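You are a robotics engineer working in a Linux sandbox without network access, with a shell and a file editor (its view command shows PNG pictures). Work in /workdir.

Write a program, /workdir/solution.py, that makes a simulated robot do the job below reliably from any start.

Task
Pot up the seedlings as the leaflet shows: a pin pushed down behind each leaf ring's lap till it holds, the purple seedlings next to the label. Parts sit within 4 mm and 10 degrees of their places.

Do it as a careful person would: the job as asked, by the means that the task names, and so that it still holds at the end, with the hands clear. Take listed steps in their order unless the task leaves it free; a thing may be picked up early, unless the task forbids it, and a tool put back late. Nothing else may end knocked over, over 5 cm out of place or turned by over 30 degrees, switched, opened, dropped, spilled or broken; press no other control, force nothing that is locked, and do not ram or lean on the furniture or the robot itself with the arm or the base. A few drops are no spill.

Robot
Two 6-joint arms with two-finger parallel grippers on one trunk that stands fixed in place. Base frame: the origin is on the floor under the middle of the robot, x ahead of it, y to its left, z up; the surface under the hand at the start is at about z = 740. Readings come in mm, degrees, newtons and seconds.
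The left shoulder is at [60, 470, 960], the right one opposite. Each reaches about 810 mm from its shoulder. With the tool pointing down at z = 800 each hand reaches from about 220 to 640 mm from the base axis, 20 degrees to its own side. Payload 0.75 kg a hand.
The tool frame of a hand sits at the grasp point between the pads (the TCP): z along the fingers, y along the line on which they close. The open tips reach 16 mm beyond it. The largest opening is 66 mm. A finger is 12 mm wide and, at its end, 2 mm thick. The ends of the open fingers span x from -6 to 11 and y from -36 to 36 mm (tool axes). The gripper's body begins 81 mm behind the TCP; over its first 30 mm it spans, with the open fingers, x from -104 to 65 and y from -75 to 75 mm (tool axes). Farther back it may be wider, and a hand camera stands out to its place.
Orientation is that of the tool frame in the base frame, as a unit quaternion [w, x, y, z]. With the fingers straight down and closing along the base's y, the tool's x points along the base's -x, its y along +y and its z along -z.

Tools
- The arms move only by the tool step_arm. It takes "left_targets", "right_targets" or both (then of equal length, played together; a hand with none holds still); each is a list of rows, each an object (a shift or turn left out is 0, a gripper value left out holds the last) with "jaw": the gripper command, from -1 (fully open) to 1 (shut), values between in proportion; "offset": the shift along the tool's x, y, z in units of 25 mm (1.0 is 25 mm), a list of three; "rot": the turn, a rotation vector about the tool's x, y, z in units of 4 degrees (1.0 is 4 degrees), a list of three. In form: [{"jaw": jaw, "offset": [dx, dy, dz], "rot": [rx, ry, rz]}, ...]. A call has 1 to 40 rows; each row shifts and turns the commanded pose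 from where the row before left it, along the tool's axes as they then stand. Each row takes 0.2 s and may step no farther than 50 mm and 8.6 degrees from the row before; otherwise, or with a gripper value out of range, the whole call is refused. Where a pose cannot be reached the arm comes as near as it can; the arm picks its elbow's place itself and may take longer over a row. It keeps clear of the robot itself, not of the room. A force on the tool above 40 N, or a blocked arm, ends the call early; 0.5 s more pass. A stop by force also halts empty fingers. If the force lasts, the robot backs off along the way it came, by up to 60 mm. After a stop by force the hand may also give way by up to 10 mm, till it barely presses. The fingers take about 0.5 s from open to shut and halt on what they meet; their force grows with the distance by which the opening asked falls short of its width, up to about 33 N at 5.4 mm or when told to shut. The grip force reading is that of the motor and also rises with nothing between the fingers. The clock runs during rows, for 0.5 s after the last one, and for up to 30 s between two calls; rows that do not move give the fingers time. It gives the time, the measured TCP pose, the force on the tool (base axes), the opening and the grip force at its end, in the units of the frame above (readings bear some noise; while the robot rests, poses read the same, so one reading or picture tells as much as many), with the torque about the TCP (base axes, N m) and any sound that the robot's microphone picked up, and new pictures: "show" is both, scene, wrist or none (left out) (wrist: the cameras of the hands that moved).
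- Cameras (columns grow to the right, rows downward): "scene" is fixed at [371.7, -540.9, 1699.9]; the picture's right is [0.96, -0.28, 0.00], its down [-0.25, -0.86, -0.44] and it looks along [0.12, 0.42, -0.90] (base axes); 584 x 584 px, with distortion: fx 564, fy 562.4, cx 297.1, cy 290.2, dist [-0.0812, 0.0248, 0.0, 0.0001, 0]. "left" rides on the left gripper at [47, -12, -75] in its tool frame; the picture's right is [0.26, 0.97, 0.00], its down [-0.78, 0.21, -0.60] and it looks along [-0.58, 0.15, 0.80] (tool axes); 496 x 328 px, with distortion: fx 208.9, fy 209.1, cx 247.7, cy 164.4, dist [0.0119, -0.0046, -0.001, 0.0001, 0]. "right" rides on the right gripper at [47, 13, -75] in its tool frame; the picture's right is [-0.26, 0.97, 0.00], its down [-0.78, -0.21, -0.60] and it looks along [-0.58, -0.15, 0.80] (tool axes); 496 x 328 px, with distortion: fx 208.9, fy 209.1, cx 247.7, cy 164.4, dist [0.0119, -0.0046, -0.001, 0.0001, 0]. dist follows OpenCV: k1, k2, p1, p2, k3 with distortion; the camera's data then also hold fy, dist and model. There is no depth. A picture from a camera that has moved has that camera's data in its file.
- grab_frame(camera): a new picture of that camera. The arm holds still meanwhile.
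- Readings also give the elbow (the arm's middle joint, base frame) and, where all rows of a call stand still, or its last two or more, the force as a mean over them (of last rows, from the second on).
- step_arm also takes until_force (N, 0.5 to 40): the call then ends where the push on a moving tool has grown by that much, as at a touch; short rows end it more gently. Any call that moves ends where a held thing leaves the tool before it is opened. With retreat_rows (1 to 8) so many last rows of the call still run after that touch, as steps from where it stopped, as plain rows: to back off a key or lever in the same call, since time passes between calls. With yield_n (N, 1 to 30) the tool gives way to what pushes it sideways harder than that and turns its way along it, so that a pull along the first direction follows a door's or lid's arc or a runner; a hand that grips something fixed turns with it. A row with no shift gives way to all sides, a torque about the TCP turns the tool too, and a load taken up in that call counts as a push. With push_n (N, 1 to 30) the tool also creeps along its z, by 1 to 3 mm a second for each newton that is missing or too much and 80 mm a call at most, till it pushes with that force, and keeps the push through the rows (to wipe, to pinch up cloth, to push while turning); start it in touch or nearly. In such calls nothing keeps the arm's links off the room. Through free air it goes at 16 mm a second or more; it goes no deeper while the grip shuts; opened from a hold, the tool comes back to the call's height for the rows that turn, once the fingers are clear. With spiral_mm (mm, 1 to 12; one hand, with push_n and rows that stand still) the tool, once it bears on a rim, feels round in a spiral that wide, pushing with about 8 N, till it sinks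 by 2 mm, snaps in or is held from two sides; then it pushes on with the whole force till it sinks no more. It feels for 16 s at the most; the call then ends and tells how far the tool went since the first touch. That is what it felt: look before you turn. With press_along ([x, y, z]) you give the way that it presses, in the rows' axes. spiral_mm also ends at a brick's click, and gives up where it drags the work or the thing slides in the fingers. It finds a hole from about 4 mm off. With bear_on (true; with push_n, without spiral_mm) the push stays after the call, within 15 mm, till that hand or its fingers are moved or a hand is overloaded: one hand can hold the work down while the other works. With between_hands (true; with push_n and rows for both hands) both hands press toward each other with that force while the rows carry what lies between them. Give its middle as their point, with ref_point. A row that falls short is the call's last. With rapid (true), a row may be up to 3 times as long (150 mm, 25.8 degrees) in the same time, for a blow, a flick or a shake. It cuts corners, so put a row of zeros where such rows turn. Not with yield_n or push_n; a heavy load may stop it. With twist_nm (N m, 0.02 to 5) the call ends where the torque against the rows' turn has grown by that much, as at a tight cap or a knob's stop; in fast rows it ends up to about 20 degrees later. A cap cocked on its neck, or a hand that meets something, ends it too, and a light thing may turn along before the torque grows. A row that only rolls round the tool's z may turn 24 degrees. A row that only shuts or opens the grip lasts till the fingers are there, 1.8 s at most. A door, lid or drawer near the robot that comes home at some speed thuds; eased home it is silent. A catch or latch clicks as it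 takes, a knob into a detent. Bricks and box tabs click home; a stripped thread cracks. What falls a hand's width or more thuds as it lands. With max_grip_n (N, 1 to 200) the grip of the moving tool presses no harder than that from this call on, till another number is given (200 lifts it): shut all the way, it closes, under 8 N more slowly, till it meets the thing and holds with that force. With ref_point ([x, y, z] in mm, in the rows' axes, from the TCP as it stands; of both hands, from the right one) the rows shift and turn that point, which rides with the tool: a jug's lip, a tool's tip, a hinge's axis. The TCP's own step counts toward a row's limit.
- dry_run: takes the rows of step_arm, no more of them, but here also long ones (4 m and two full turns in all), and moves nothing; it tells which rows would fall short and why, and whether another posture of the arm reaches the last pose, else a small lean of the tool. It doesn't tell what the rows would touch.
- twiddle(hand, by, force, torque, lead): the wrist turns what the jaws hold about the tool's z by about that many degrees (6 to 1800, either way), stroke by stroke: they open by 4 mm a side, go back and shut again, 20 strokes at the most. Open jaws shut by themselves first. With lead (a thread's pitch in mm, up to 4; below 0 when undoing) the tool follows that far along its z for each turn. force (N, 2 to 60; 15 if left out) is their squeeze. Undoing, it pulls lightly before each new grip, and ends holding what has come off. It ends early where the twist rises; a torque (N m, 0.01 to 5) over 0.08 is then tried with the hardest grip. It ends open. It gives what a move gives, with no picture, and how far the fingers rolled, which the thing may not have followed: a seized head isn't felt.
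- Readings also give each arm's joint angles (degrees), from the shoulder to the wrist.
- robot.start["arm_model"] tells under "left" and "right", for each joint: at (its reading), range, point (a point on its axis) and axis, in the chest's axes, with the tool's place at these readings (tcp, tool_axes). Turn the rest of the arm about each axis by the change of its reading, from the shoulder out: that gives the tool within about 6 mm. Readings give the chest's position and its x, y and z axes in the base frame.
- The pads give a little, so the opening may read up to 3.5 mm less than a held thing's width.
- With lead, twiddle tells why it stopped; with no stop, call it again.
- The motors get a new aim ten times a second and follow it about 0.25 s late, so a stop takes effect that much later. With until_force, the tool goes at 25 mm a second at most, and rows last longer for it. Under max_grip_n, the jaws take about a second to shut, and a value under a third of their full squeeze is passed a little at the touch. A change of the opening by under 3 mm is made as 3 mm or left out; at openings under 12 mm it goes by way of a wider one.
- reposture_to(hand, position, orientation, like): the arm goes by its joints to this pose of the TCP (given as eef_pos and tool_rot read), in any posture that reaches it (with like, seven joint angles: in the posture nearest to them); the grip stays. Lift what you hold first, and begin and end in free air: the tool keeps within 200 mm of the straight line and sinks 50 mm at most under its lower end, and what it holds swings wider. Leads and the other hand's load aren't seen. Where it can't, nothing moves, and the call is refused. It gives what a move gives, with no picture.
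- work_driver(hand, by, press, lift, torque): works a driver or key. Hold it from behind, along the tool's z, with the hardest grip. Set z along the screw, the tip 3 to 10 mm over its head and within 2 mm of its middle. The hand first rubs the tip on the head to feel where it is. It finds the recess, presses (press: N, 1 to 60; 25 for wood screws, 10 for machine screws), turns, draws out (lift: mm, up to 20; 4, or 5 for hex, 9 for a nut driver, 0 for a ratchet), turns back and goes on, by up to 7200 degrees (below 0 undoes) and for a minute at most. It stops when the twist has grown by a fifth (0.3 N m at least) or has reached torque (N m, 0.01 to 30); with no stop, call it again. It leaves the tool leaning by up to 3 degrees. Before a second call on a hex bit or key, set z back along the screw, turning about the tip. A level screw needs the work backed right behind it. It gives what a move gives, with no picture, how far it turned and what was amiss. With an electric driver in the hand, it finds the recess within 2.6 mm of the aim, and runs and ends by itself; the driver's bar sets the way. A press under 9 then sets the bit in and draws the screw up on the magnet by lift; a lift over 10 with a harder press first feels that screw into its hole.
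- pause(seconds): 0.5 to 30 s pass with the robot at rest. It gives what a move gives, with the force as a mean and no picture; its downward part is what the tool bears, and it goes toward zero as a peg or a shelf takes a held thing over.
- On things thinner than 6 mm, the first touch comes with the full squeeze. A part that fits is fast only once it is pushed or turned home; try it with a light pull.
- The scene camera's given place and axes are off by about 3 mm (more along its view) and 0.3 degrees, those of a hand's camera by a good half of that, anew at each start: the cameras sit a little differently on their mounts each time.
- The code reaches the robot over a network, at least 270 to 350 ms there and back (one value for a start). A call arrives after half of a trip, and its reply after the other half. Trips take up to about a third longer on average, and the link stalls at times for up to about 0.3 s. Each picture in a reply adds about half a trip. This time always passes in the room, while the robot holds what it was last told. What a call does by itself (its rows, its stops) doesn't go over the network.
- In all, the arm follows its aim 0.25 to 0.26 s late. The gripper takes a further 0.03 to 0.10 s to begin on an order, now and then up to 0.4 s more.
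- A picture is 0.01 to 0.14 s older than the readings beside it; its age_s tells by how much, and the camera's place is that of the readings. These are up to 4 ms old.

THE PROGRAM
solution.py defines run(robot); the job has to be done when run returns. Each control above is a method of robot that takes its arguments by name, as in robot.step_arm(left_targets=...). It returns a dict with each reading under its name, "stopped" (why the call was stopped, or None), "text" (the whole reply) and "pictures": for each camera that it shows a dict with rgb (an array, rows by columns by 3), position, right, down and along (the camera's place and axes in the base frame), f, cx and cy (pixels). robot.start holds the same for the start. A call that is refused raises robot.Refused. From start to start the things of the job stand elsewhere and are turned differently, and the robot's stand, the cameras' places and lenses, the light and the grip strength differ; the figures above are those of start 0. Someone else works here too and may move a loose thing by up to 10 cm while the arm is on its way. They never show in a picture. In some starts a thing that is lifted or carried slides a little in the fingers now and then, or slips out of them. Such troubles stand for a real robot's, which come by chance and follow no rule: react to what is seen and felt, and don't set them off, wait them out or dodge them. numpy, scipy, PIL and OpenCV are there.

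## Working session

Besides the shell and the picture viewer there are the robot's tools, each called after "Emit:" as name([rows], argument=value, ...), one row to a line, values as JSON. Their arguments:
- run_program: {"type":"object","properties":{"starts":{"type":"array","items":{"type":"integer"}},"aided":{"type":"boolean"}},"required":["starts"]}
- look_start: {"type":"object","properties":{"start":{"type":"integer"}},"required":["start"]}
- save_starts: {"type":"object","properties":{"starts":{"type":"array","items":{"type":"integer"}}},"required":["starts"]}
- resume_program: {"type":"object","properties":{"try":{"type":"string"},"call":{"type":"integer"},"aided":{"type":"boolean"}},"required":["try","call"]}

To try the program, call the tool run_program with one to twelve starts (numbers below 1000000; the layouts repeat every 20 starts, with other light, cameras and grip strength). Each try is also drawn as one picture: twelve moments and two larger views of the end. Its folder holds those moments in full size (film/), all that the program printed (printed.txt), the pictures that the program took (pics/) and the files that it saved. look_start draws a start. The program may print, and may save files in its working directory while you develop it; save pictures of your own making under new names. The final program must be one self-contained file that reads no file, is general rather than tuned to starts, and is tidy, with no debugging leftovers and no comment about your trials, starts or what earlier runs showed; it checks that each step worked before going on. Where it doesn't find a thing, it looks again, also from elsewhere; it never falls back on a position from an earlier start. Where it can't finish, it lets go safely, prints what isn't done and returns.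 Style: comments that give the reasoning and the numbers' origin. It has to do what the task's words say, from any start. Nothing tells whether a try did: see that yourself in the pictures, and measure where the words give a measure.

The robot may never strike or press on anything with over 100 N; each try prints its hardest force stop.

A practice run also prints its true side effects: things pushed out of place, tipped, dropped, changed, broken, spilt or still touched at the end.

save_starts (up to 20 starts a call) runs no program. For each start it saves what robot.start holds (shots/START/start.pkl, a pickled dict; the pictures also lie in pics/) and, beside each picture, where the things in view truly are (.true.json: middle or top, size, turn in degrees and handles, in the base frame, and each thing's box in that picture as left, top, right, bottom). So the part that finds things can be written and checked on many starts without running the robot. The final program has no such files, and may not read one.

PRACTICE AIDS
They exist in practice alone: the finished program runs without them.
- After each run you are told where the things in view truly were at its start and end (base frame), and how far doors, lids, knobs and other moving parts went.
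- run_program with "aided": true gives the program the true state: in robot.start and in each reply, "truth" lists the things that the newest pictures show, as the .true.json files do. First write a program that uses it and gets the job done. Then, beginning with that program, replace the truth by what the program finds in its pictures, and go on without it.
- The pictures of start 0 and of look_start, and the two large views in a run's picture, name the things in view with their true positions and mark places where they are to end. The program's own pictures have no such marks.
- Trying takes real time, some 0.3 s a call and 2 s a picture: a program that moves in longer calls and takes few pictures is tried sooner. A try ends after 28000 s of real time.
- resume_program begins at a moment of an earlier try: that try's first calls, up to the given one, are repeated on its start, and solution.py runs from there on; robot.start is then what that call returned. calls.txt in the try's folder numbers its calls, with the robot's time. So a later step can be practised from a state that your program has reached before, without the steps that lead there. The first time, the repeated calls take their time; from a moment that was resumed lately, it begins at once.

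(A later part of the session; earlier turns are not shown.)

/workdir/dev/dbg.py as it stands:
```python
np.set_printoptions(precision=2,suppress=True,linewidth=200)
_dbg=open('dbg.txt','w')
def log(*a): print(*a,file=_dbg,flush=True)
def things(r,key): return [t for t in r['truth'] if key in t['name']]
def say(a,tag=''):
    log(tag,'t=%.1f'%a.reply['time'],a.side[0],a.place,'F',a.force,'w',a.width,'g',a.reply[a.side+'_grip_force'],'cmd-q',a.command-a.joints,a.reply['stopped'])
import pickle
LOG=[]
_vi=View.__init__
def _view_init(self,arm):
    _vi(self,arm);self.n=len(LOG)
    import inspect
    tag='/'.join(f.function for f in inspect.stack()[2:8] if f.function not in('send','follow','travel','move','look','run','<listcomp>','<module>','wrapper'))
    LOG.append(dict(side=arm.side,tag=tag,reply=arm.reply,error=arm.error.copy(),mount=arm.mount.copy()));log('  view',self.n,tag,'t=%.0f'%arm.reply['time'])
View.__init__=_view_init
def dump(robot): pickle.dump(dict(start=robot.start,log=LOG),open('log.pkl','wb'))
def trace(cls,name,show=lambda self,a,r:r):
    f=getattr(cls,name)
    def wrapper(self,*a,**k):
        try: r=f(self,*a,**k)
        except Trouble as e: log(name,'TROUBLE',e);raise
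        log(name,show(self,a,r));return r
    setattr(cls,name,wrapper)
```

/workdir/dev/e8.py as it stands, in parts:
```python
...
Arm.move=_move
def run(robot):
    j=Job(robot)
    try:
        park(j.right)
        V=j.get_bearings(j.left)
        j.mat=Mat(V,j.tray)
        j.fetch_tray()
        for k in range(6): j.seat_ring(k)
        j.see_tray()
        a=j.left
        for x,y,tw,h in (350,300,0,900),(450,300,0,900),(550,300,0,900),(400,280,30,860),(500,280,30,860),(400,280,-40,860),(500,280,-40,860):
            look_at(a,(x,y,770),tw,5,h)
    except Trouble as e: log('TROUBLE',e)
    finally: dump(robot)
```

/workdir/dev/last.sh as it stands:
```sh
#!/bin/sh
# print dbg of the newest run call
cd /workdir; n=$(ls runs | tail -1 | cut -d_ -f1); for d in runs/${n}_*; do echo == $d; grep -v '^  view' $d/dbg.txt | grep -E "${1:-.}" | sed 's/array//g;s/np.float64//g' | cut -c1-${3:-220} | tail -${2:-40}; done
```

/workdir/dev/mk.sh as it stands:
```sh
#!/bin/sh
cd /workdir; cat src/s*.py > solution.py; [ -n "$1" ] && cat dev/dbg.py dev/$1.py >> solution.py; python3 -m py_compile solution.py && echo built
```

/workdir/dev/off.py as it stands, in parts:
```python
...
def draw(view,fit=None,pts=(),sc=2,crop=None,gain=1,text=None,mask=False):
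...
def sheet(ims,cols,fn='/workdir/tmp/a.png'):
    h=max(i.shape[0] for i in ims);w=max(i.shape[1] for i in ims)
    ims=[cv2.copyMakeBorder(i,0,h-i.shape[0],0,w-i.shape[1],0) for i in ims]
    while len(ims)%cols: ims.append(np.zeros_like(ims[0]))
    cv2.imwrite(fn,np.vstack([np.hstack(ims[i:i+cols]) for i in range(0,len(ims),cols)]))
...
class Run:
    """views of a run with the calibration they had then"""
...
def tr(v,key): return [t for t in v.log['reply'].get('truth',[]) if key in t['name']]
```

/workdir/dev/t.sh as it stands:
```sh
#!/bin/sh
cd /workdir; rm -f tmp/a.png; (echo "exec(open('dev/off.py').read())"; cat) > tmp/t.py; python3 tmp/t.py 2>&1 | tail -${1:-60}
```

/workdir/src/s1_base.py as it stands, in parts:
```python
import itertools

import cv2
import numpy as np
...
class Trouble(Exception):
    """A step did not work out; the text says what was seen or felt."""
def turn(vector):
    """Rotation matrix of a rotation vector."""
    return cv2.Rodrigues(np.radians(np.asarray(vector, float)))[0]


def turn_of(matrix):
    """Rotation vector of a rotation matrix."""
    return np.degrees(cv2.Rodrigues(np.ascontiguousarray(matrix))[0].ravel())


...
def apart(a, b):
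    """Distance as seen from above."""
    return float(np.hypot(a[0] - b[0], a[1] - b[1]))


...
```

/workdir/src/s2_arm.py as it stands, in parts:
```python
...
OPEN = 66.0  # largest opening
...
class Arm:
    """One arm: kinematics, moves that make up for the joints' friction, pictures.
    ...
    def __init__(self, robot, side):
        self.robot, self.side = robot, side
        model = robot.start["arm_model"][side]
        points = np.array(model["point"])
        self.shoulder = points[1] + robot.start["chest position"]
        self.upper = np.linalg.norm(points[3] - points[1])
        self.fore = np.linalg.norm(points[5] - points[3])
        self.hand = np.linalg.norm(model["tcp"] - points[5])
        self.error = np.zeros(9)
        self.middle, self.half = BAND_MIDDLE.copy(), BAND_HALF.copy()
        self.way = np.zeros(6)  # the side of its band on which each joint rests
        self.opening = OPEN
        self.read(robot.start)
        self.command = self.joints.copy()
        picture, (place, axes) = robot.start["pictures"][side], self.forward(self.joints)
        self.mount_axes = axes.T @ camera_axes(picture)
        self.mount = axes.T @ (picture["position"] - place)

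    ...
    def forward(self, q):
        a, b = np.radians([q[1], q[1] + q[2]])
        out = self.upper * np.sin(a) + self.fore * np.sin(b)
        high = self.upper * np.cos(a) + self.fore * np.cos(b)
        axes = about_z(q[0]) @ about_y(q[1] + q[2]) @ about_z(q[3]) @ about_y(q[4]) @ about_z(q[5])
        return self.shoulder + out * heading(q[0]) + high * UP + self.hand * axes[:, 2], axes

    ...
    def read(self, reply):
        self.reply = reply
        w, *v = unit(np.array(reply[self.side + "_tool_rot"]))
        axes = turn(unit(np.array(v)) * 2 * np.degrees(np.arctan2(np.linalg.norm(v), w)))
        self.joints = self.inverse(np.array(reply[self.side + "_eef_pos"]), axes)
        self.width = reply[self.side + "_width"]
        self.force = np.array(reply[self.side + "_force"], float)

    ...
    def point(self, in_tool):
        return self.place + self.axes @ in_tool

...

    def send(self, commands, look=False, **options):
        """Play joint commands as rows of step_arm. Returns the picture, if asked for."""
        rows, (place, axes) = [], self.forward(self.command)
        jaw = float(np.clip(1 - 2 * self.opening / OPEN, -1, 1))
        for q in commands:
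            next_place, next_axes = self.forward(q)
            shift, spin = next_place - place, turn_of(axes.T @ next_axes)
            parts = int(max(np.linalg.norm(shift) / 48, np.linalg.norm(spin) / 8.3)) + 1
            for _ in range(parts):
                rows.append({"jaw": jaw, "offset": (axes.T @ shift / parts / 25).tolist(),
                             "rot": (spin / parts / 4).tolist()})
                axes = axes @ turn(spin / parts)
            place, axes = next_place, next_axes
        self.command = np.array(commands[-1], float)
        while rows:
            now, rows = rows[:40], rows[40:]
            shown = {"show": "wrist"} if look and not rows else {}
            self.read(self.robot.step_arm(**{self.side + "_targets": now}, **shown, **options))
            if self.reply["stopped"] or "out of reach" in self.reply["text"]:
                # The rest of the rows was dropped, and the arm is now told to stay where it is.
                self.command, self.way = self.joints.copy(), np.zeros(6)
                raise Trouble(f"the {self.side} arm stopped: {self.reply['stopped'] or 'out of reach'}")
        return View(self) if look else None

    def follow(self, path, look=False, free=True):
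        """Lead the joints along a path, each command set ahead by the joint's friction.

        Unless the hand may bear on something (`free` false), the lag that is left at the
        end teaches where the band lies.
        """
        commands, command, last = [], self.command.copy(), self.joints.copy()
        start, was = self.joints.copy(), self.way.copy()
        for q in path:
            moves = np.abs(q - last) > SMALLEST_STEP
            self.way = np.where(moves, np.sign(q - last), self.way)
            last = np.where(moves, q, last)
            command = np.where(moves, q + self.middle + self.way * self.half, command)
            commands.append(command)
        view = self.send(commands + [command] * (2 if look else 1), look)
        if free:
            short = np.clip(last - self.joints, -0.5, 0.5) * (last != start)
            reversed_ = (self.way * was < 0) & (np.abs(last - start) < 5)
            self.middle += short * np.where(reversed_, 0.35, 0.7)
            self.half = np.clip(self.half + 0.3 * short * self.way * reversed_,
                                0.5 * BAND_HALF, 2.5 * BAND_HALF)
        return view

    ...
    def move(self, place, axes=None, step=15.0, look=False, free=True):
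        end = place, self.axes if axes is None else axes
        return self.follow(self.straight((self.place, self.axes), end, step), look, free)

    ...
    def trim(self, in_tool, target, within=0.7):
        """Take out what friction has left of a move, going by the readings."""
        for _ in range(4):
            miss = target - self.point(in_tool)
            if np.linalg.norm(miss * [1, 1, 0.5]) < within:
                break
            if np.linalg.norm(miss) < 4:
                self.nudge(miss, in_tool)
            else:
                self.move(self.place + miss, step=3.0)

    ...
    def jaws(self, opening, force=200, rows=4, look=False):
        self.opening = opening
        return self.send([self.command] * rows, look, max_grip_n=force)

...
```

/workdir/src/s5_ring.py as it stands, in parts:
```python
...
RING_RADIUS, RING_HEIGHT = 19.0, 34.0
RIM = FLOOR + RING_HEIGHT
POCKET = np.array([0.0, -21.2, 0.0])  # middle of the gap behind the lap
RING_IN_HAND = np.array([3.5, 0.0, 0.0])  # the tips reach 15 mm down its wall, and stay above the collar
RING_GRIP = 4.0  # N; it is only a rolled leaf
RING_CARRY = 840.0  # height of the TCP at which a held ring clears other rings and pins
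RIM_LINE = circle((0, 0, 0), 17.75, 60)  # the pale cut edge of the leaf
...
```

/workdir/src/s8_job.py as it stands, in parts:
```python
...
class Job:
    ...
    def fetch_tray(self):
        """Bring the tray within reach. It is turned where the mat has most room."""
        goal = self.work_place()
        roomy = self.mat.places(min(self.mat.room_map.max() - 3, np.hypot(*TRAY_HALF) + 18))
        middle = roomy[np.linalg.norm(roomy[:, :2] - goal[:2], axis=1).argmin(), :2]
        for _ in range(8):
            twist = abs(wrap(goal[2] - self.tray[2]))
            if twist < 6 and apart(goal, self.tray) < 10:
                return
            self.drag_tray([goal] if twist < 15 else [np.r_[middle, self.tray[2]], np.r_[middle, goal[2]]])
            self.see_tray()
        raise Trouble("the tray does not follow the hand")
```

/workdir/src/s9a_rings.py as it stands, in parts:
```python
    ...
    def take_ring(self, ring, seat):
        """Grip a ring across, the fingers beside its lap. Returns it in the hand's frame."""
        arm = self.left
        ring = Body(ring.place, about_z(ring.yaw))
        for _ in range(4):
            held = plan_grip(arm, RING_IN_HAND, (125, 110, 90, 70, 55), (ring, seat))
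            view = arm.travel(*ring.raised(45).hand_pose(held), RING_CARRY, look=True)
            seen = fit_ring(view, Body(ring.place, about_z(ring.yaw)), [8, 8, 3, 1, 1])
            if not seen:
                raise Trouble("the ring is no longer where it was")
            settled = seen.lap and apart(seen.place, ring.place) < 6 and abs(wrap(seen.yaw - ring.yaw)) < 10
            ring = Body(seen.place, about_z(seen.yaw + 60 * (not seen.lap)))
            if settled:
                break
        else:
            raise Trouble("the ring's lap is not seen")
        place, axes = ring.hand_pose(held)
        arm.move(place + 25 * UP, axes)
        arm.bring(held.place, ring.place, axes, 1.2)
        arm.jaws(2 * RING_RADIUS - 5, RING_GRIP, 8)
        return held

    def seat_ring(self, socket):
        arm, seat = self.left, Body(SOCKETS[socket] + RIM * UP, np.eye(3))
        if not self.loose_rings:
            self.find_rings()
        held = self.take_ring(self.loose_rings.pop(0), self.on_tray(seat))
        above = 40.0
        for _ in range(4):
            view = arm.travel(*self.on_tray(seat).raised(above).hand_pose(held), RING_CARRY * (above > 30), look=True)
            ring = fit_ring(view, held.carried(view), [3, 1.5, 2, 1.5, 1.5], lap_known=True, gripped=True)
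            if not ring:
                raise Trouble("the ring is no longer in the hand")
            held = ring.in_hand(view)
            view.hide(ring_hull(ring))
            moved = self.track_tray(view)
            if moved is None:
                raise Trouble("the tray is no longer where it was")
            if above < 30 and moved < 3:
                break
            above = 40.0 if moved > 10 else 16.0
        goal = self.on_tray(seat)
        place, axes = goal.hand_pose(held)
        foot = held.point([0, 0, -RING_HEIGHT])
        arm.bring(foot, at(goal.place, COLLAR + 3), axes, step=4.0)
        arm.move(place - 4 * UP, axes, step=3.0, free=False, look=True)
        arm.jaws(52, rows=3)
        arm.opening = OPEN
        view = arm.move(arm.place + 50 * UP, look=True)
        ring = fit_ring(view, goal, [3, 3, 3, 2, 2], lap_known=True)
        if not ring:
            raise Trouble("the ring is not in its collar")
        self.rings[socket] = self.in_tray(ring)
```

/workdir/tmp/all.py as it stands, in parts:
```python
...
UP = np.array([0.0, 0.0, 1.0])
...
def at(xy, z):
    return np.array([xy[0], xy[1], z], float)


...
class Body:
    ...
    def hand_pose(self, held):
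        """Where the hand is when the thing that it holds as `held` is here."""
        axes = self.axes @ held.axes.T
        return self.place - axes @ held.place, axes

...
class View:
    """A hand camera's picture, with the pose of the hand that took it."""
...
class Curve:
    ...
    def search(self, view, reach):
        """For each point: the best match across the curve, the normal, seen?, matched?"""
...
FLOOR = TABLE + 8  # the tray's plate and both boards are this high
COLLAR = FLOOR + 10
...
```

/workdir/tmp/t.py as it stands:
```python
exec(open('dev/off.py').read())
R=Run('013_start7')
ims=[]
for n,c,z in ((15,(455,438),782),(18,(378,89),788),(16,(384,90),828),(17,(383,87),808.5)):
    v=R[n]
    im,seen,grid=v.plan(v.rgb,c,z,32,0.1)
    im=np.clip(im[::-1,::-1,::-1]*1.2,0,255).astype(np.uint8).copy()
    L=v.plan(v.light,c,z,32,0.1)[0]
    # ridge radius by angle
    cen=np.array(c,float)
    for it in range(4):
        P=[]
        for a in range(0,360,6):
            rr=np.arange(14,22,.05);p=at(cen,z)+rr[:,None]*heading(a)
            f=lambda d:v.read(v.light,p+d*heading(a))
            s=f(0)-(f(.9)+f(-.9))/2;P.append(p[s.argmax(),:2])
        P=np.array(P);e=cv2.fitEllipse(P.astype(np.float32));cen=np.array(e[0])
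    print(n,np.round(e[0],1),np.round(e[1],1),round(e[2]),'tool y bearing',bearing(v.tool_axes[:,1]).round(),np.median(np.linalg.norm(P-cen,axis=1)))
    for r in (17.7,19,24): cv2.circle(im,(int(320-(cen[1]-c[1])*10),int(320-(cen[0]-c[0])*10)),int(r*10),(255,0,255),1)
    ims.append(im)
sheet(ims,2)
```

```bash
cd /workdir; dev/last.sh 'ring|pressed|jaws|TROUBLE' 60 200
```

```text
== runs/014_start0
jaws ((0, 20, 8), 31.5, ([460.78,  14.22, 766.57]), 19.8, ([-0.7,  2.4,  2.2]))
jaws ((66.0,), 65.8, ([494.11,  62.56, 766.72]), 0.0, ([-10.4,   9.3,   4.9]))
jaws ((0, 20, 8), 31.9, ([495.01,  69.02, 765.05]), 18.7, ([ 5.1, -4.3,  5.6]))
jaws ((66.0,), 66.0, ([457.69, 126.66, 765.93]), 0.0, ([ 3.4, -2.3, -3.2]))
find_rings [(([447.2, 306.8, 785.8]), -89.7, 1.1), (([534.5, 377.4, 784.7]), -114.3, 1.2), (([530.7, 300.7, 783.7]), 0.0, 1.0), (([451.2, 383.1, 787.5]), -34.9, 1.3), (([370.8, 388.6, 787.6]), -78.6, 
 fit_ring 14 (([451.2, 304.2, 783.8]), -88.6, 0.4) (True, (1.0), (0.0), ([-0.23, -1.97, 45.77])) true (([454.5, 308.1, 782. ]), -88.0, 0)
jaws ((33.0, 4.0, 8), 33.4, ([454.71, 305.56, 782.99]), 2.1, ([ 0.3, -0.8,  2.2]))
 fit_ring 15 (([358.1,  44.6, 825.1]), -177.6, 1.2) (True, (1.0), (4.0), ([ 3.82, -0.24,  0.48])) true (([362.1,  46.5, 825. ]), -178.0, 1)
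 fit_ring 16 (([360.7,  46.2, 798.6]), -178.2, 0.8) (True, (1.0), (4.1), ([ 3.83, -0.26,  0.4 ])) true (([364. ,  47.5, 799. ]), -179.0, 1)
seat_ring TROUBLE the left arm stopped: stopped in row 3 (left hand): the held thing left the tool; the commanded pose is now the measured one
TROUBLE the left arm stopped: stopped in row 3 (left hand): the held thing left the tool; the commanded pose is now the measured one
== runs/014_start7
jaws ((0, 20, 8), 31.7, ([509.06, 133.99, 765.39]), 19.1, ([ 8.8, -7.1,  7.9]))
jaws ((66.0,), 66.0, ([476.46, 153.43, 765.91]), 0.0, ([ 0.6, -1.2,  0.6]))
jaws ((0, 20, 8), 31.7, ([473.47, 155.59, 765.54]), 20.0, ([-5.6,  4.4,  3.7]))
jaws ((66.0,), 65.5, ([455.35, 128.59, 765.48]), 0.0, ([ 2.8, -1.5,  0.4]))
jaws ((0, 20, 8), 31.5, ([455.8 , 128.82, 765.26]), 18.6, ([-1.6,  1.5,  5.2]))
jaws ((66.0,), 66.0, ([447.92, 122.64, 765.2 ]), 0.2, ([10.3, -9.4, -5.9]))
jaws ((0, 20, 8), 31.7, ([453.52, 129.75, 765.35]), 19.1, ([-1.4,  1.1,  4.6]))
jaws ((66.0,), 65.8, ([448.  , 122.25, 765.28]), 0.1, ([ 8.6, -7.6, -1.9]))
jaws ((0, 20, 8), 31.7, ([454.18, 129.53, 765.34]), 18.4, ([ 1.2, -2.6,  2.1]))
jaws ((66.0,), 65.5, ([446.98, 121.51, 765.22]), 0.2, ([ 4.7, -4.7, -3.8]))
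jaws ((0, 20, 8), 31.7, ([455.61, 130.15, 765.14]), 18.9, ([-0.9,  1.1,  2.8]))
jaws ((66.0,), 65.5, ([449.08, 120.1 , 766.83]), 0.0, ([-5.6,  5.3,  1.7]))
find_rings [(([451.2, 437.5, 785.2]), -82.4, 0.7), (([533.8, 440.3, 784.3]), -56.0, 0.8), (([368.2, 511.4, 785. ]), -72.5, 0.7), (([370.1, 434.9, 785.6]), -127.7, 0.7), (([451.6, 513.3, 785.8]), -27.9
 fit_ring 23 (([455.4, 436.9, 782.8]), -82.6, 0.1) (True, (1.0), (0.0), ([-0.46,  3.29, 44.6 ])) true (([452.5, 439.3, 782. ]), -83.0, 0)
jaws TROUBLE the left arm stopped: stopped in row 7 (left hand): the held thing left the tool; the commanded pose is now the measured one
seat_ring TROUBLE the left arm stopped: stopped in row 7 (left hand): the held thing left the tool; the commanded pose is now the measured one
TROUBLE the left arm stopped: stopped in row 7 (left hand): the held thing left the tool; the commanded pose is now the measured one
```

```bash
cd /workdir; python3 - <<'E'
p='src/s2_arm.py';s=open(p).read()
a=s.index("    def send(self");b=s.index("    def follow(self")
s=s[:a]+'''    def rows_for(self, commands):
        """Rows of step_arm for joint commands, and for each row the number of commands before it."""
        rows, done, (place, axes) = [], [], self.forward(self.command)
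        jaw = float(np.clip(1 - 2 * self.opening / OPEN, -1, 1))
        for index, q in enumerate(commands):
            next_place, next_axes = self.forward(q)
            shift, spin = next_place - place, turn_of(axes.T @ next_axes)
            parts = int(max(np.linalg.norm(shift) / 48, np.linalg.norm(spin) / 8.3)) + 1
            for _ in range(parts):
                rows.append({"jaw": jaw, "offset": (axes.T @ shift / parts / 25).tolist(),
                             "rot": (spin / parts / 4).tolist()})
                done.append(index)
                axes = axes @ turn(spin / parts)
            place, axes = next_place, next_axes
        return rows, done

    def send(self, commands, look=False, **options):
        """Play joint commands. Returns the picture at their end, if asked for."""
        while len(commands):
            rows, done = self.rows_for(commands)
            count = len(commands) if len(rows) <= 40 else done[40]
            shown = {"show": "wrist"} if look and count == len(commands) else {}
            targets = [row for row, index in zip(rows, done) if index < count]
            self.read(self.robot.step_arm(**{self.side + "_targets": targets}, **shown, **options))
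            self.command, stopped = np.array(commands[count - 1], float), self.reply["stopped"]
            if stopped or "out of reach" in self.reply["text"]:
                # The rest of the rows was dropped, and the arm is now told to stay where it is.
                self.command = self.joints.copy()
                if "left the tool" not in (stopped or ""):
                    self.way = np.zeros(6)
                    raise Trouble(f"the {self.side} arm stopped: {stopped or 'out of reach'}")
                # A light grip on something soft sets this stop off, too. So the place is noted,
                # the move goes on, and the next picture tells whether the thing is gone.
                self.lost_at = self.place
                row = re.search(r"row (\\d+)", stopped)
                count = min(done[int(row.group(1)) - 1] if row else count, len(commands) - 1)
            commands = commands[count:]
        return View(self) if look else None

'''+s[b:]
s=s.replace("        self.opening = OPEN\n","        self.opening, self.lost_at = OPEN, None\n")
open(p,'w').write(s)
p='src/s1_base.py';s=open(p).read()
s=s.replace("import itertools\n","import itertools\nimport re\n")
open(p,'w').write(s)
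p='src/s8_job.py';s=open(p).read()
s=s.replace("twist < 6 and apart(goal, self.tray) < 10","twist < 7 and apart(goal, self.tray) < 16")
open(p,'w').write(s)
p='src/s9a_rings.py';s=open(p).read()
s=s.replace("2 * RING_RADIUS - 5, RING_GRIP, 8","2 * RING_RADIUS - 6, RING_GRIP, 6")
open(p,'w').write(s)
p='src/s5_ring.py';s=open(p).read()
s=s.replace("RING_GRIP = 4.0","RING_GRIP = 8.0")
open(p,'w').write(s)
p='dev/dbg.py';s=open(p).read()
s+='''_rd=Arm.read
def _read(self,reply):
    _rd(self,reply)
    if reply.get('stopped'): log(' STOP',self.side,reply['stopped'][:90],self.place,self.width,reply[self.side+'_grip_force'])
    for w in ('click','thud','crack','snap'):
        if w in reply.get('text',''):
            i=reply['text'].index(w);log(' SOUND',reply['text'][max(0,i-60):i+60].replace('\\n',' '))
Arm.read=_read
'''
open(p,'w').write(s)
E
dev/mk.sh e8
```

```text
built
```

Emit:
run_program(starts=[0,7], aided=true)

```text
start 0: the program ran to its end; ended at 200 s after 57 calls; force stops 0; side effects: none; picture: runs/015_start0/film.png
truly, at the start (base frame, mm): black potting tray middle [503.0, -23.0, 757.0], turned -97.0 degrees; rolled leaf ring middle [373.0, 390.0, 765.0], turned -78.0 degrees; green plug seedling middle [385.0, -238.0, 789.0], turned -86.0 degrees; rolled leaf ring middle [369.0, 315.0, 765.0], turned -133.0 degrees; green plug seedling middle [505.0, -309.0, 789.0], turned -86.0 degrees; rolled leaf ring middle [457.0, 384.0, 765.0], turned -33.0 degrees; green plug seedling middle [397.0, -397.0, 789.0], turned -86.0 degrees; rolled leaf ring middle [452.0, 308.0, 765.0], turned -88.0 degrees; purple plug seedling middle [499.0, -229.0, 789.0], turned -86.0 degrees; rolled leaf ring middle [539.0, 382.0,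 765.0], turned -113.0 degrees; purple plug seedling middle [391.0, -317.0, 789.0], turned -86.0 degrees; rolled leaf ring middle [535.0, 302.0, 765.0], turned -58.0 degrees; purple plug seedling middle [516.0, -404.0, 789.0], turned 121.0 degrees; yellow row label middle [594.0, -282.0, 789.0], turned -86.0 degrees; parts board middle [475.0, -311.0, 754.0], turned -86.0 degrees; seed cloth middle [677.0, -500.0, 764.0], its own corners [[578.0, -481.0, 754.0], [652.0, -509.0, 741.0], [769.0, -518.0, 741.0], [669.0, -460.0, 778.0]], 14% lying open
truly, at the end (base frame, mm): black potting tray middle [427.0, 77.0, 757.0], turned -178.0 degrees; green plug seedling middle [385.0, -238.0, 789.0], turned -86.0 degrees; rolled leaf ring middle [369.0, 315.0, 765.0], turned -133.0 degrees; green plug seedling middle [505.0, -309.0, 789.0], turned -86.0 degrees; rolled leaf ring middle [457.0, 384.0, 765.0], turned -33.0 degrees; green plug seedling middle [397.0, -397.0, 789.0], turned -86.0 degrees; rolled leaf ring middle [427.0, 56.0, 774.0], turned -177.0 degrees; purple plug seedling middle [499.0, -229.0, 789.0], turned -86.0 degrees; rolled leaf ring middle [359.0, 52.0, 771.0], turned -179.0 degrees; purple plug seedling middle [391.0, -317.0, 789.0], turned -86.0 degrees; rolled leaf ring middle [535.0, 302.0, 765.0], turned -58.0 degrees; purple plug seedling middle [516.0, -404.0, 789.0], turned 121.0 degrees; yellow row label middle [594.0, -282.0, 789.0], turned -86.0 degrees; parts board middle [489.0, 314.0, 786.0], turned -93.0 degrees; parts board middle [475.0, -311.0, 754.0], turned -86.0 degrees; leaflet middle [823.0, -42.0, 873.0], turned -81.0 degrees

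start 7: the program ran to its end; ended at 294 s after 101 calls; force stops 0; side effects: pot ring broken; pot ring broken; pot ring broken; pot ring broken; picture: runs/015_start7/film.png
truly, at the start (base frame, mm): black potting tray middle [519.0, 131.0, 757.0], turned -92.0 degrees; rolled leaf ring middle [365.0, 513.0, 765.0], turned -73.0 degrees; green plug seedling middle [395.0, -65.0, 789.0], turned -90.0 degrees; rolled leaf ring middle [368.0, 438.0, 765.0], turned -128.0 degrees; green plug seedling middle [510.0, -145.0, 789.0], turned -90.0 degrees; rolled leaf ring middle [449.0, 515.0, 765.0], turned -28.0 degrees; green plug seedling middle [395.0, -225.0, 789.0], turned -90.0 degrees; rolled leaf ring middle [450.0, 439.0, 765.0], turned -83.0 degrees; purple plug seedling middle [524.0, -83.0, 789.0], turned -62.0 degrees; rolled leaf ring middle [530.0, 521.0, 765.0], turned -108.0 degrees; purple plug seedling middle [395.0, -145.0, 789.0], turned -90.0 degrees; rolled leaf ring middle [534.0, 441.0, 765.0], turned -53.0 degrees; purple plug seedling middle [510.0, -225.0, 789.0], turned -90.0 degrees; yellow row label middle [601.0, -125.0, 789.0], turned -90.0 degrees; parts board middle [480.0, -145.0, 754.0], turned -90.0 degrees; parts board middle [487.0, 448.0, 786.0], turned -88.0 degrees
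truly, at the end (base frame, mm): black potting tray middle [452.0, 120.0, 757.0], turned -178.0 degrees; rolled leaf ring middle [524.0, 101.0, 771.0], turned -180.0 degrees; green plug seedling middle [395.0, -65.0, 789.0], turned -90.0 degrees; rolled leaf ring middle [381.0, 166.0, 771.0], turned -177.0 degrees; green plug seedling middle [510.0, -145.0, 789.0], turned -90.0 degrees; rolled leaf ring middle [449.0, 515.0, 765.0], turned -28.0 degrees; green plug seedling middle [395.0, -225.0, 789.0], turned -90.0 degrees; rolled leaf ring middle [384.0, 96.0, 771.0], turned -178.0 degrees; purple plug seedling middle [524.0, -83.0, 789.0], turned -62.0 degrees; rolled leaf ring middle [451.0, 167.0, 771.0], turned -179.0 degrees; purple plug seedling middle [395.0, -145.0, 789.0], turned -90.0 degrees; rolled leaf ring middle [453.0, 97.0, 771.0], turned -180.0 degrees; purple plug seedling middle [510.0, -225.0, 789.0], turned -90.0 degrees; yellow row label middle [601.0, -125.0, 789.0], turned -90.0 degrees; parts board middle [487.0, 448.0, 786.0], turned -88.0 degrees; parts board middle [480.0, -145.0, 754.0], turned -90.0 degrees
```

```bash
cd /workdir; dev/last.sh 'ring|pressed|jaws ..3|TROUBLE|STOP|SOUND' 60 170
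```

```text
== runs/015_start0
find_rings [(([534.8, 377.1, 785.1]), 79.2, 1.1), (([447.7, 306.7, 785.5]), -90.0, 1.0), (([452.2, 383. , 786.5]), -32.0, 1.0), (([530.9, 300.9, 783.9]), 0.0, 1.0), (([37
 fit_ring 16 (([541.1, 378.7, 783.4]), -113.7, 0.3) (True, (0.99), (0.0), ([11.34, -1.89, 46.58])) true (([541.3, 381. , 782. ]), -113.0, 0)
 fit_ring 17 (([538.9, 377.5, 783.6]), -114.0, 0.2) (True, (1.0), (0.0), ([ 6.65,  1.5 , 44.58])) true (([541.3, 381. , 782. ]), -113.0, 0)
 STOP left stopped in row 6 (left hand): the held thing left the tool; the commanded pose is now the  [542.75 378.08 782.04] 31.9 3.8
jaws ((32.0, 8.0, 6), 31.9, ([544.86, 382.05, 783.98]), 3.7, ([11.1, -2.1, -5.2]))
 fit_ring 18 (([358.7,  49.6, 823. ]), -176.8, 2.3) (True, (1.0), (5.6), ([ 3.19, -0.18, -0.14])) true (([363.1,  51.5, 824. ]), -177.0, 2)
 fit_ring 19 (([363.2,  52. , 797.9]), -177.8, 2.0) (True, (1.0), (5.5), ([ 3.22, -0.19, -0.19])) true (([367.1,  53.5, 799. ]), -178.0, 2)
 pressed [359.32  47.16 779.25] to [357.62  44.81 777.85] [-6.2  5.1  5.7] ([361.0, 54.0, 771.0], -179.0, 0) 
 fit_ring 21 (([356. ,  48.2, 788.1]), -178.9, 0.5) (True, (0.99), (-0.0), ([-2.58, -9.82, 36.97])) true (([359. ,  49.5, 788. ]), -179.0, 0)
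seat_ring ((([ 69.6,  24.2, 788.1]), -0.5, 0.5), 158.4)
 fit_ring 22 (([451.3, 304.2, 783.9]), -88.9, 0.3) (True, (0.99), (0.0), ([ 3.69, -3.3 , 50.03])) true (([454.5, 308.1, 782. ]), -88.0, 0)
 STOP left stopped in row 6 (left hand): the held thing left the tool; the commanded pose is now the  [455.65 307.04 785.  ] 31.9 3.6
jaws ((32.0, 8.0, 6), 31.9, ([454.45, 306.62, 785.33]), 3.2, ([ 7. , -2.6, -5.1]))
 fit_ring 23 (([426.1,  51.1, 816.7]), -178.3, 1.6) (True, (1.0), (5.7), ([ 4.66, -0.32,  2.37])) true (([430.1,  53.5, 817. ]), -178.0, 1)
 fit_ring 24 (([426.3,  49.9, 796.5]), -177.8, 0.4) (True, (0.98), (5.6), ([ 4.6 , -0.31,  2.47])) true (([430.1,  51.5, 797. ]), -178.0, 1)
 pressed [429.57  45.46 786.32] to [428.84  46.37 780.53] [-1.2  0.5  6.4] ([428.0, 55.0, 774.0], -177.0, 11) 
 fit_ring 26 None None true (([427.1,  53.5, 791. ]), -177.0, 11)
seat_ring TROUBLE the ring is not in its collar
TROUBLE the ring is not in its collar
== runs/015_start7
find_rings [(([450.7, 437.2, 784.9]), -83.9, 0.7), (([533.3, 440.3, 784.2]), -0.0, 0.9), (([367.5, 510.6, 785.3]), -73.2, 0.7), (([369.4, 434.5, 786.1]), -128.8, 0.5), ((
 fit_ring 15 (([455.3, 437.1, 782.8]), -83.2, 0.1) (True, (1.0), (0.0), ([-2.49, -1.1 , 45.83])) true (([452.5, 439.3, 782. ]), -83.0, 0)
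 STOP left stopped in row 6 (left hand): the held thing left the tool; the commanded pose is now the  [457.76 439.35 784.42] 32.8 1.6
 STOP left stopped in row 1 (left hand): the held thing left the tool; the commanded pose is now the  [457.93 440.46 784.3 ] 32.2 1.6
jaws ((32.0, 8.0, 6), 32.2, ([458.97, 441.98, 787.25]), 1.9, ([ 7.9, -0.9, -3.9]))
 fit_ring 16 (([389.3,  96.4, 818.1]), -176.6, 2.9) (True, (1.0), (5.7), ([ 3.38, -0.33,  2.46])) true (([391.1,  96.5, 819. ]), -177.0, 2)
 fit_ring 17 (([386.3,  94. , 798.5]), -178.4, 1.7) (True, (1.0), (5.7), ([ 3.32, -0.31,  2.56])) true (([388. ,  94.5, 800. ]), -179.0, 1)
 pressed [384.62  91.05 780.75] to [384.62  89.95 780.6 ] [-1.6  1.2  4.1] ([383.0, 96.0, 771.0], -178.0, 0) 
 fit_ring 19 (([384.4,  92. , 782.5]), -176.7, 3.4) (True, (0.84), (0.0), ([ 0.59, -1.83, 44.65])) true (([384.1,  93.5, 788. ]), -178.0, 0)
seat_ring ((([ 68.1,  25.5, 782.5]), 2.2, 3.4), 139.9)
 fit_ring 20 (([539.8, 439.7, 782.9]), -53.2, 0.3) (True, (1.0), (0.0), ([ 7.2 , -6.5 , 48.42])) true (([536. , 442.5, 782. ]), -53.0, 0)
 fit_ring 21 (([539. , 439.2, 782.9]), -53.2, 0.3) (True, (1.0), (0.0), ([ 2.09, -0.89, 44.6 ])) true (([536. , 442.5, 782. ]), -53.0, 0)
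 STOP left stopped in row 6 (left hand): the held thing left the tool; the commanded pose is now the  [538.13 441.62 780.77] 32.0 3.2
jaws ((32.0, 8.0, 6), 32.0, ([537.61, 442.11, 780.75]), 3.3, ([-3.5,  0.2,  1.8]))
 fit_ring 22 (([454.7,  95. , 819.6]), -176.9, 1.3) (True, (1.0), (5.3), ([ 1.88, -0.25, -1.07])) true (([456.1,  95.5, 821. ]), -177.0, 1)
 fit_ring 23 (([451.4,  95.2, 796.1]), -178.8, 0.8) (True, (1.0), (5.4), ([ 1.9 , -0.24, -1.13])) true (([452. ,  95.5, 797. ]), -179.0, 0)
 pressed [452.03  95.04 773.49] to [453.7   92.42 776.87] [-9.1  8.5  3.7] ([453.0, 97.0, 771.0], -180.0, 0) 
 fit_ring 25 (([453.3,  92.5, 783. ]), -178.1, 3.5) (True, (0.81), (0.0), ([ 0.39, -0.62, 41.77])) true (([453. ,  94.5, 788. ]), -180.0, 0)
seat_ring ((([ -0.8,  26.4, 783. ]), 0.8, 3.5), 179.1)
 fit_ring 26 (([370.3, 512.5, 782.9]), -72.9, 0.1) (True, (0.99), (0.0), ([ 6.84,  2.3 , 49.85])) true (([367.4, 513.7, 782. ]), -73.0, 0)
 STOP left stopped in row 6 (left hand): the held thing left the tool; the commanded pose is now the  [370.58 515.15 782.74] 32.0 0.1
jaws ((32.0, 8.0, 6), 32.0, ([370.94, 515.97, 782.42]), 1.6, ([-0.8, -1. ,  3.9]))
 fit_ring 27 (([518.7,  97.1, 806. ]), -177.0, 2.0) (True, (1.0), (5.7), ([ 2.87, -0.3 ,  0.31])) true (([519.1,  97.5, 807. ]), -177.0, 2)
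 fit_ring 28 (([522.6,  96.2, 793.6]), -178.7, 0.5) (True, (1.0), (5.6), ([ 2.79, -0.27,  0.38])) true (([524. ,  96.5, 795. ]), -179.0, 1)
 pressed [526.73  91.86 783.43] to [523.93  93.34 778.58] [ 14.4 -11.9  -2. ] ([524.0, 101.0, 771.0], -180.0, 1) 
 fit_ring 30 (([524.3,  96.3, 783.1]), -178.1, 3.4) (True, (0.85), (0.0), ([ 7.7 ,  0.61, 50.74])) true (([524. ,  98.5, 788. ]), -180.0, 0)
seat_ring ((([-72.2,  24.2, 783.1]), 0.9, 3.4), 217.3)
 fit_ring 31 (([371.9, 435.5, 783. ]), -127.8, 0.1) (True, (0.99), (0.0), ([ 5.61,  0.56, 51.42])) true (([370. , 436.5, 782. ]), -128.0, 0)
 STOP left stopped in row 6 (left hand): the held thing left the tool; the commanded pose is now the  [374.31 435.72 780.94] 32.0 3.5
jaws ((32.0, 8.0, 6), 32.0, ([372.91, 435.85, 781.25]), 3.6, ([2. , 0.6, 0.8]))
 fit_ring 32 (([382.6, 162.3, 819.9]), -179.1, 0.9) (True, (1.0), (5.7), ([ 1.27, -0.38, -0.64])) true (([383. , 162.5, 821. ]), -179.0, 1)
 fit_ring 33 (([383. , 163.5, 796.6]), -178.8, 0.3) (True, (1.0), (5.6), ([ 1.21, -0.36, -0.55])) true (([383. , 163.5, 798. ]), -179.0, 1)
 pressed [383.22 160.17 778.37] to [382.62 161.62 777.44] [ 1.7 -1.1  5.5] ([380.0, 166.0, 771.0], -177.0, 1) 
 fit_ring 35 (([381.1, 162.7, 787.4]), -177.7, 1.0) (True, (1.0), (-0.0), ([ 3.09,  0.61, 38.89])) true (([381.1, 163.5, 788. ]), -177.0, 0)
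seat_ring ((([ 70.5, -45.3, 787.4]), 1.2, 1.0), 256.7)
 fit_ring 36 (([535.7, 518.1, 783. ]), -108.6, 0.3) (True, (1.0), (0.0), ([ 1.13,  4.41, 44.78])) true (([532.4, 520.2, 782. ]), -108.0, 0)
 STOP left stopped in row 5 (left hand): the held thing left the tool; the commanded pose is now the  [535.04 519.68 781.58] 32.8 1.9
jaws ((32.0, 8.0, 6), 32.2, ([537.71, 520.55, 781.86]), 1.9, ([-10.9,  -1.2,   2.9]))
 fit_ring 37 (([454.7, 164.8, 819.5]), -177.0, 2.1) (True, (1.0), (5.5), ([ 1.71, -0.27, -0.3 ])) true (([455.1, 165.5, 821. ]), -177.0, 1)
 fit_ring 38 (([456. , 167.7, 796.9]), -178.4, 1.5) (True, (1.0), (5.5), ([ 1.6 , -0.27, -0.18])) true (([456. , 168.5, 798. ]), -179.0, 1)
 pressed [453.75 160.34 778.43] to [452.45 162.48 777.82] [-0.9  0.2  5. ] ([451.0, 167.0, 771.0], -179.0, 0) 
 fit_ring 40 None None true (([451. , 164.5, 788. ]), -179.0, 0)
seat_ring TROUBLE the ring is not in its collar
TROUBLE the ring is not in its collar
```

```bash
cd /workdir; dev/t.sh <<'E'
R=Run('015_start7')
ims=[]
for n in (17,18,19,23,24,25,33,34,35,38,39,40):
    v=R[n];print(n,v.width,v.log['reply']['left_grip_force'])
    ims.append(draw(v,sc=2,crop=(160,20,340,190),text=n,gain=1.2))
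sheet(ims,3)
print(R.log[18]['reply']['text'])
print(tr(R[18],'ring')[0])
E
```

```text
17 32.0 1.2
18 32.2 2.0
19 66.0 0.1
23 32.0 3.3
24 32.0 0.9
25 66.0 0.0
33 32.0 3.5
34 31.7 3.5
35 65.8 0.0
38 32.0 1.5
39 32.0 1.5
40 66.0 0.0
time: 135.4
left_eef_pos: [384.8, 90.5, 784.7]
left_tool_rot: [0.008, 0.451, 0.893, 0.009]
left_force: [-1.6, 1.2, 4.1]
left_mean force: [0.06, -0.07, 5.04]
left_torque: [0.1, -0.03, 0.08]
left_width: 32.2
left_grip_force: 2.0
left_joint angles: [50.0, 41.7, 0.0, 80.6, -1.5, 57.3, -2.9]
left_elbow: [216.9, 283.2, 1144.1]
right_eef_pos: [308.4, -467.9, 970.4]
right_tool_rot: [0.002, 0.0, 1.0, 0.01]
right_force: [1.6, 0.4, 0.6]
right_mean force: [1.85, 0.08, 0.55]
right_torque: [-0.1, 0.12, 0.0]
right_width: 66.0
right_grip_force: 0.1
right_joint angles: [-0.4, -18.3, 0.0, 126.5, 1.2, 71.6, -0.9]
right_elbow: [21.8, -469.9, 1263.9]
left joints allow a turn about the tool's z of: [170.0, -170.0]
chest position: [-0.1, -0.0, 960.3]
chest axes: [[1.0, 0.0, 0.0], [0.0, 1.0, 0.0], [0.0, 0.0, 1.0]]
{'name': 'rolled leaf ring', 'centre': [449.0, 515.0, 765.0], 'size': [38.0, 43.0, 34.0], 'yaw': -28.0, 'tilt': 0, 'foot_top_z': [748.0, 782.0]}
```

View /workdir/tmp/a.png

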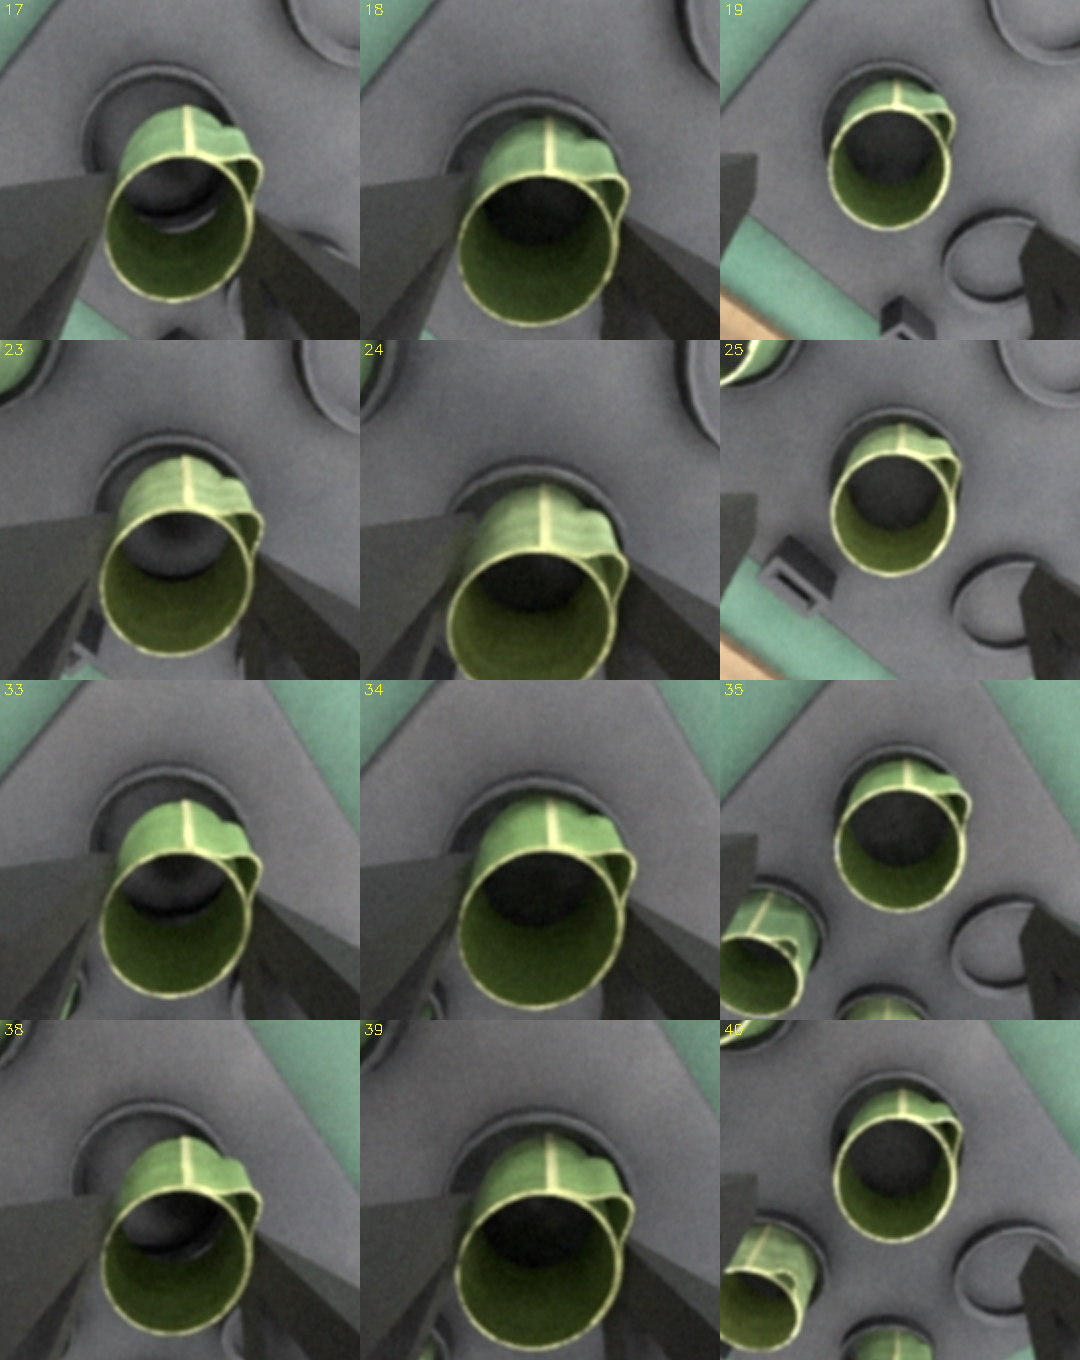

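View /workdir/runs/015_start7/film.png

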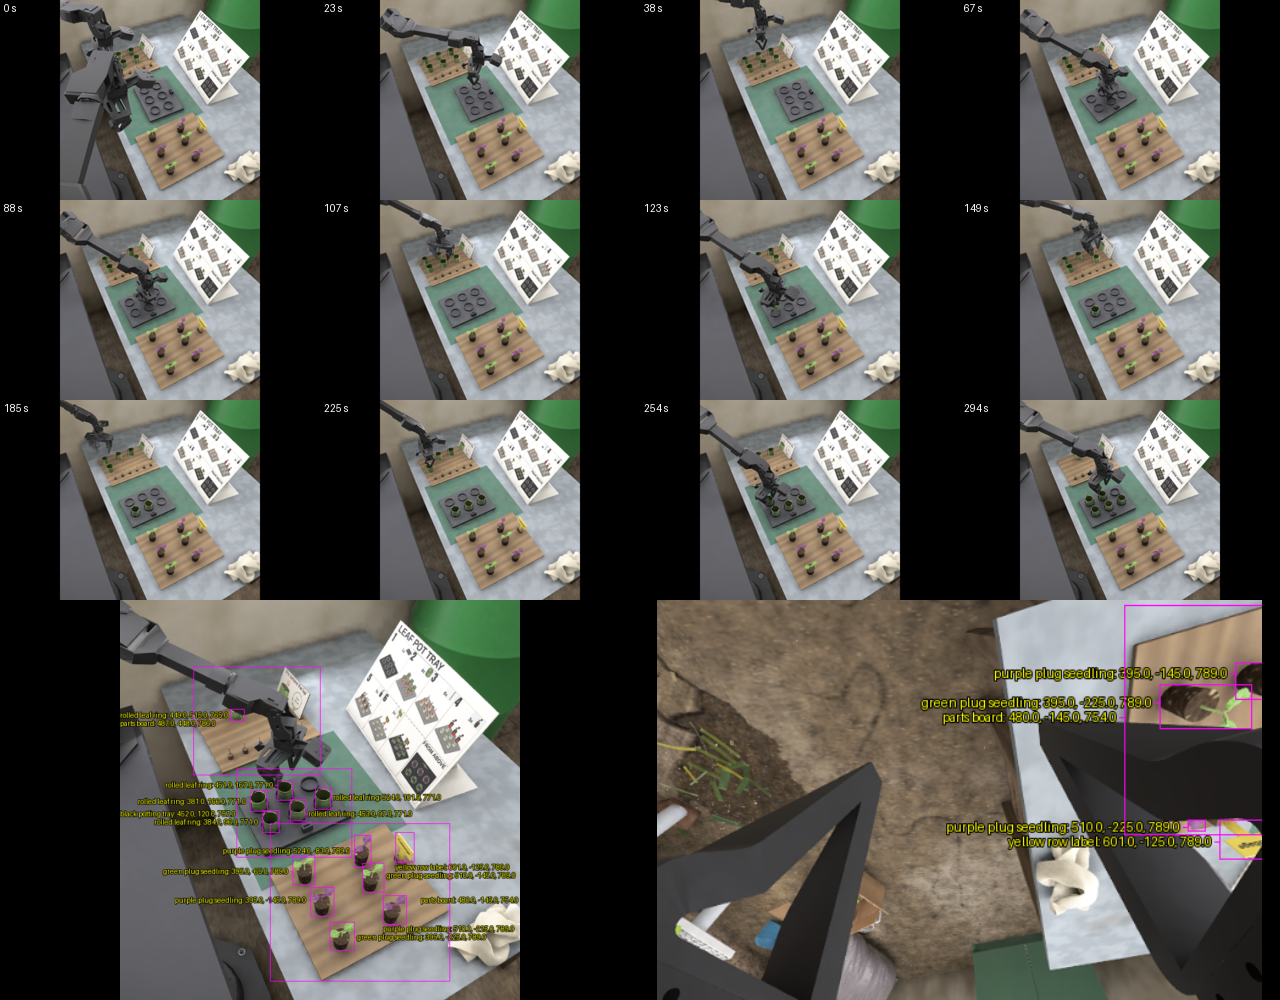

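```bash
cd /workdir; python3 - <<'E'
p='src/s5_ring.py';s=open(p).read()
s=s.replace("RIM = FLOOR + RING_HEIGHT\n","SEAT = COLLAR - 4  # what stands in a collar rests at this height\nRIM = FLOOR + RING_HEIGHT  # on the board\n")
s=s.replace("RING_GRIP = 8.0  # N; it is only a rolled leaf","RING_GAP = 34.8  # opening that holds it with about 1.5 N; squashed by 6 mm, the leaf stays bent")
open(p,'w').write(s)
p='src/s2_arm.py';s=open(p).read()
s=s.replace("if np.linalg.norm(miss) < 4:","if np.linalg.norm(miss) < 6:")
open(p,'w').write(s)
p='src/s9a_rings.py';s=open(p).read()
s=s.replace("arm.jaws(2 * RING_RADIUS - 6, RING_GRIP, 6)","arm.jaws(RING_GAP, 4, 6)")
s=s.replace("SOCKETS[socket] + RIM * UP","SOCKETS[socket] + (SEAT + RING_HEIGHT) * UP")
s=s.replace('''        place, axes = goal.hand_pose(held)
        foot''','''        axes = goal.hand_pose(held)[1]
        foot''')
s=s.replace("        arm.move(place - 4 * UP, axes, step=3.0, free=False, look=True)\n","        arm.trim(foot, at(goal.place, COLLAR - 1.5), 0.9)\n")
s=s.replace("above = 40.0\n","above = 34.0\n").replace("above = 40.0 if moved > 10 else 16.0","above = 34.0 if moved > 10 else 12.0")
open(p,'w').write(s)
p='src/s5_ring.py';s=open(p).read()
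s=s.replace("RING_CARRY = 840.0","RING_CARRY = 838.0")
open(p,'w').write(s)
p='dev/e8.py';s=open(p).read()
s=s.replace("def run(robot):",'''_tr=Arm.trim
def _trim(self,in_tool,target,*a,**k):
    m0=target-self.point(in_tool);t0=self.reply['time'];_tr(self,in_tool,target,*a,**k);log(' trim',m0,'->',target-self.point(in_tool),'%.1fs'%(self.reply['time']-t0))
Arm.trim=_trim
def run(robot):''')
open(p,'w').write(s)
E
dev/mk.sh e8
```

```text
built
```

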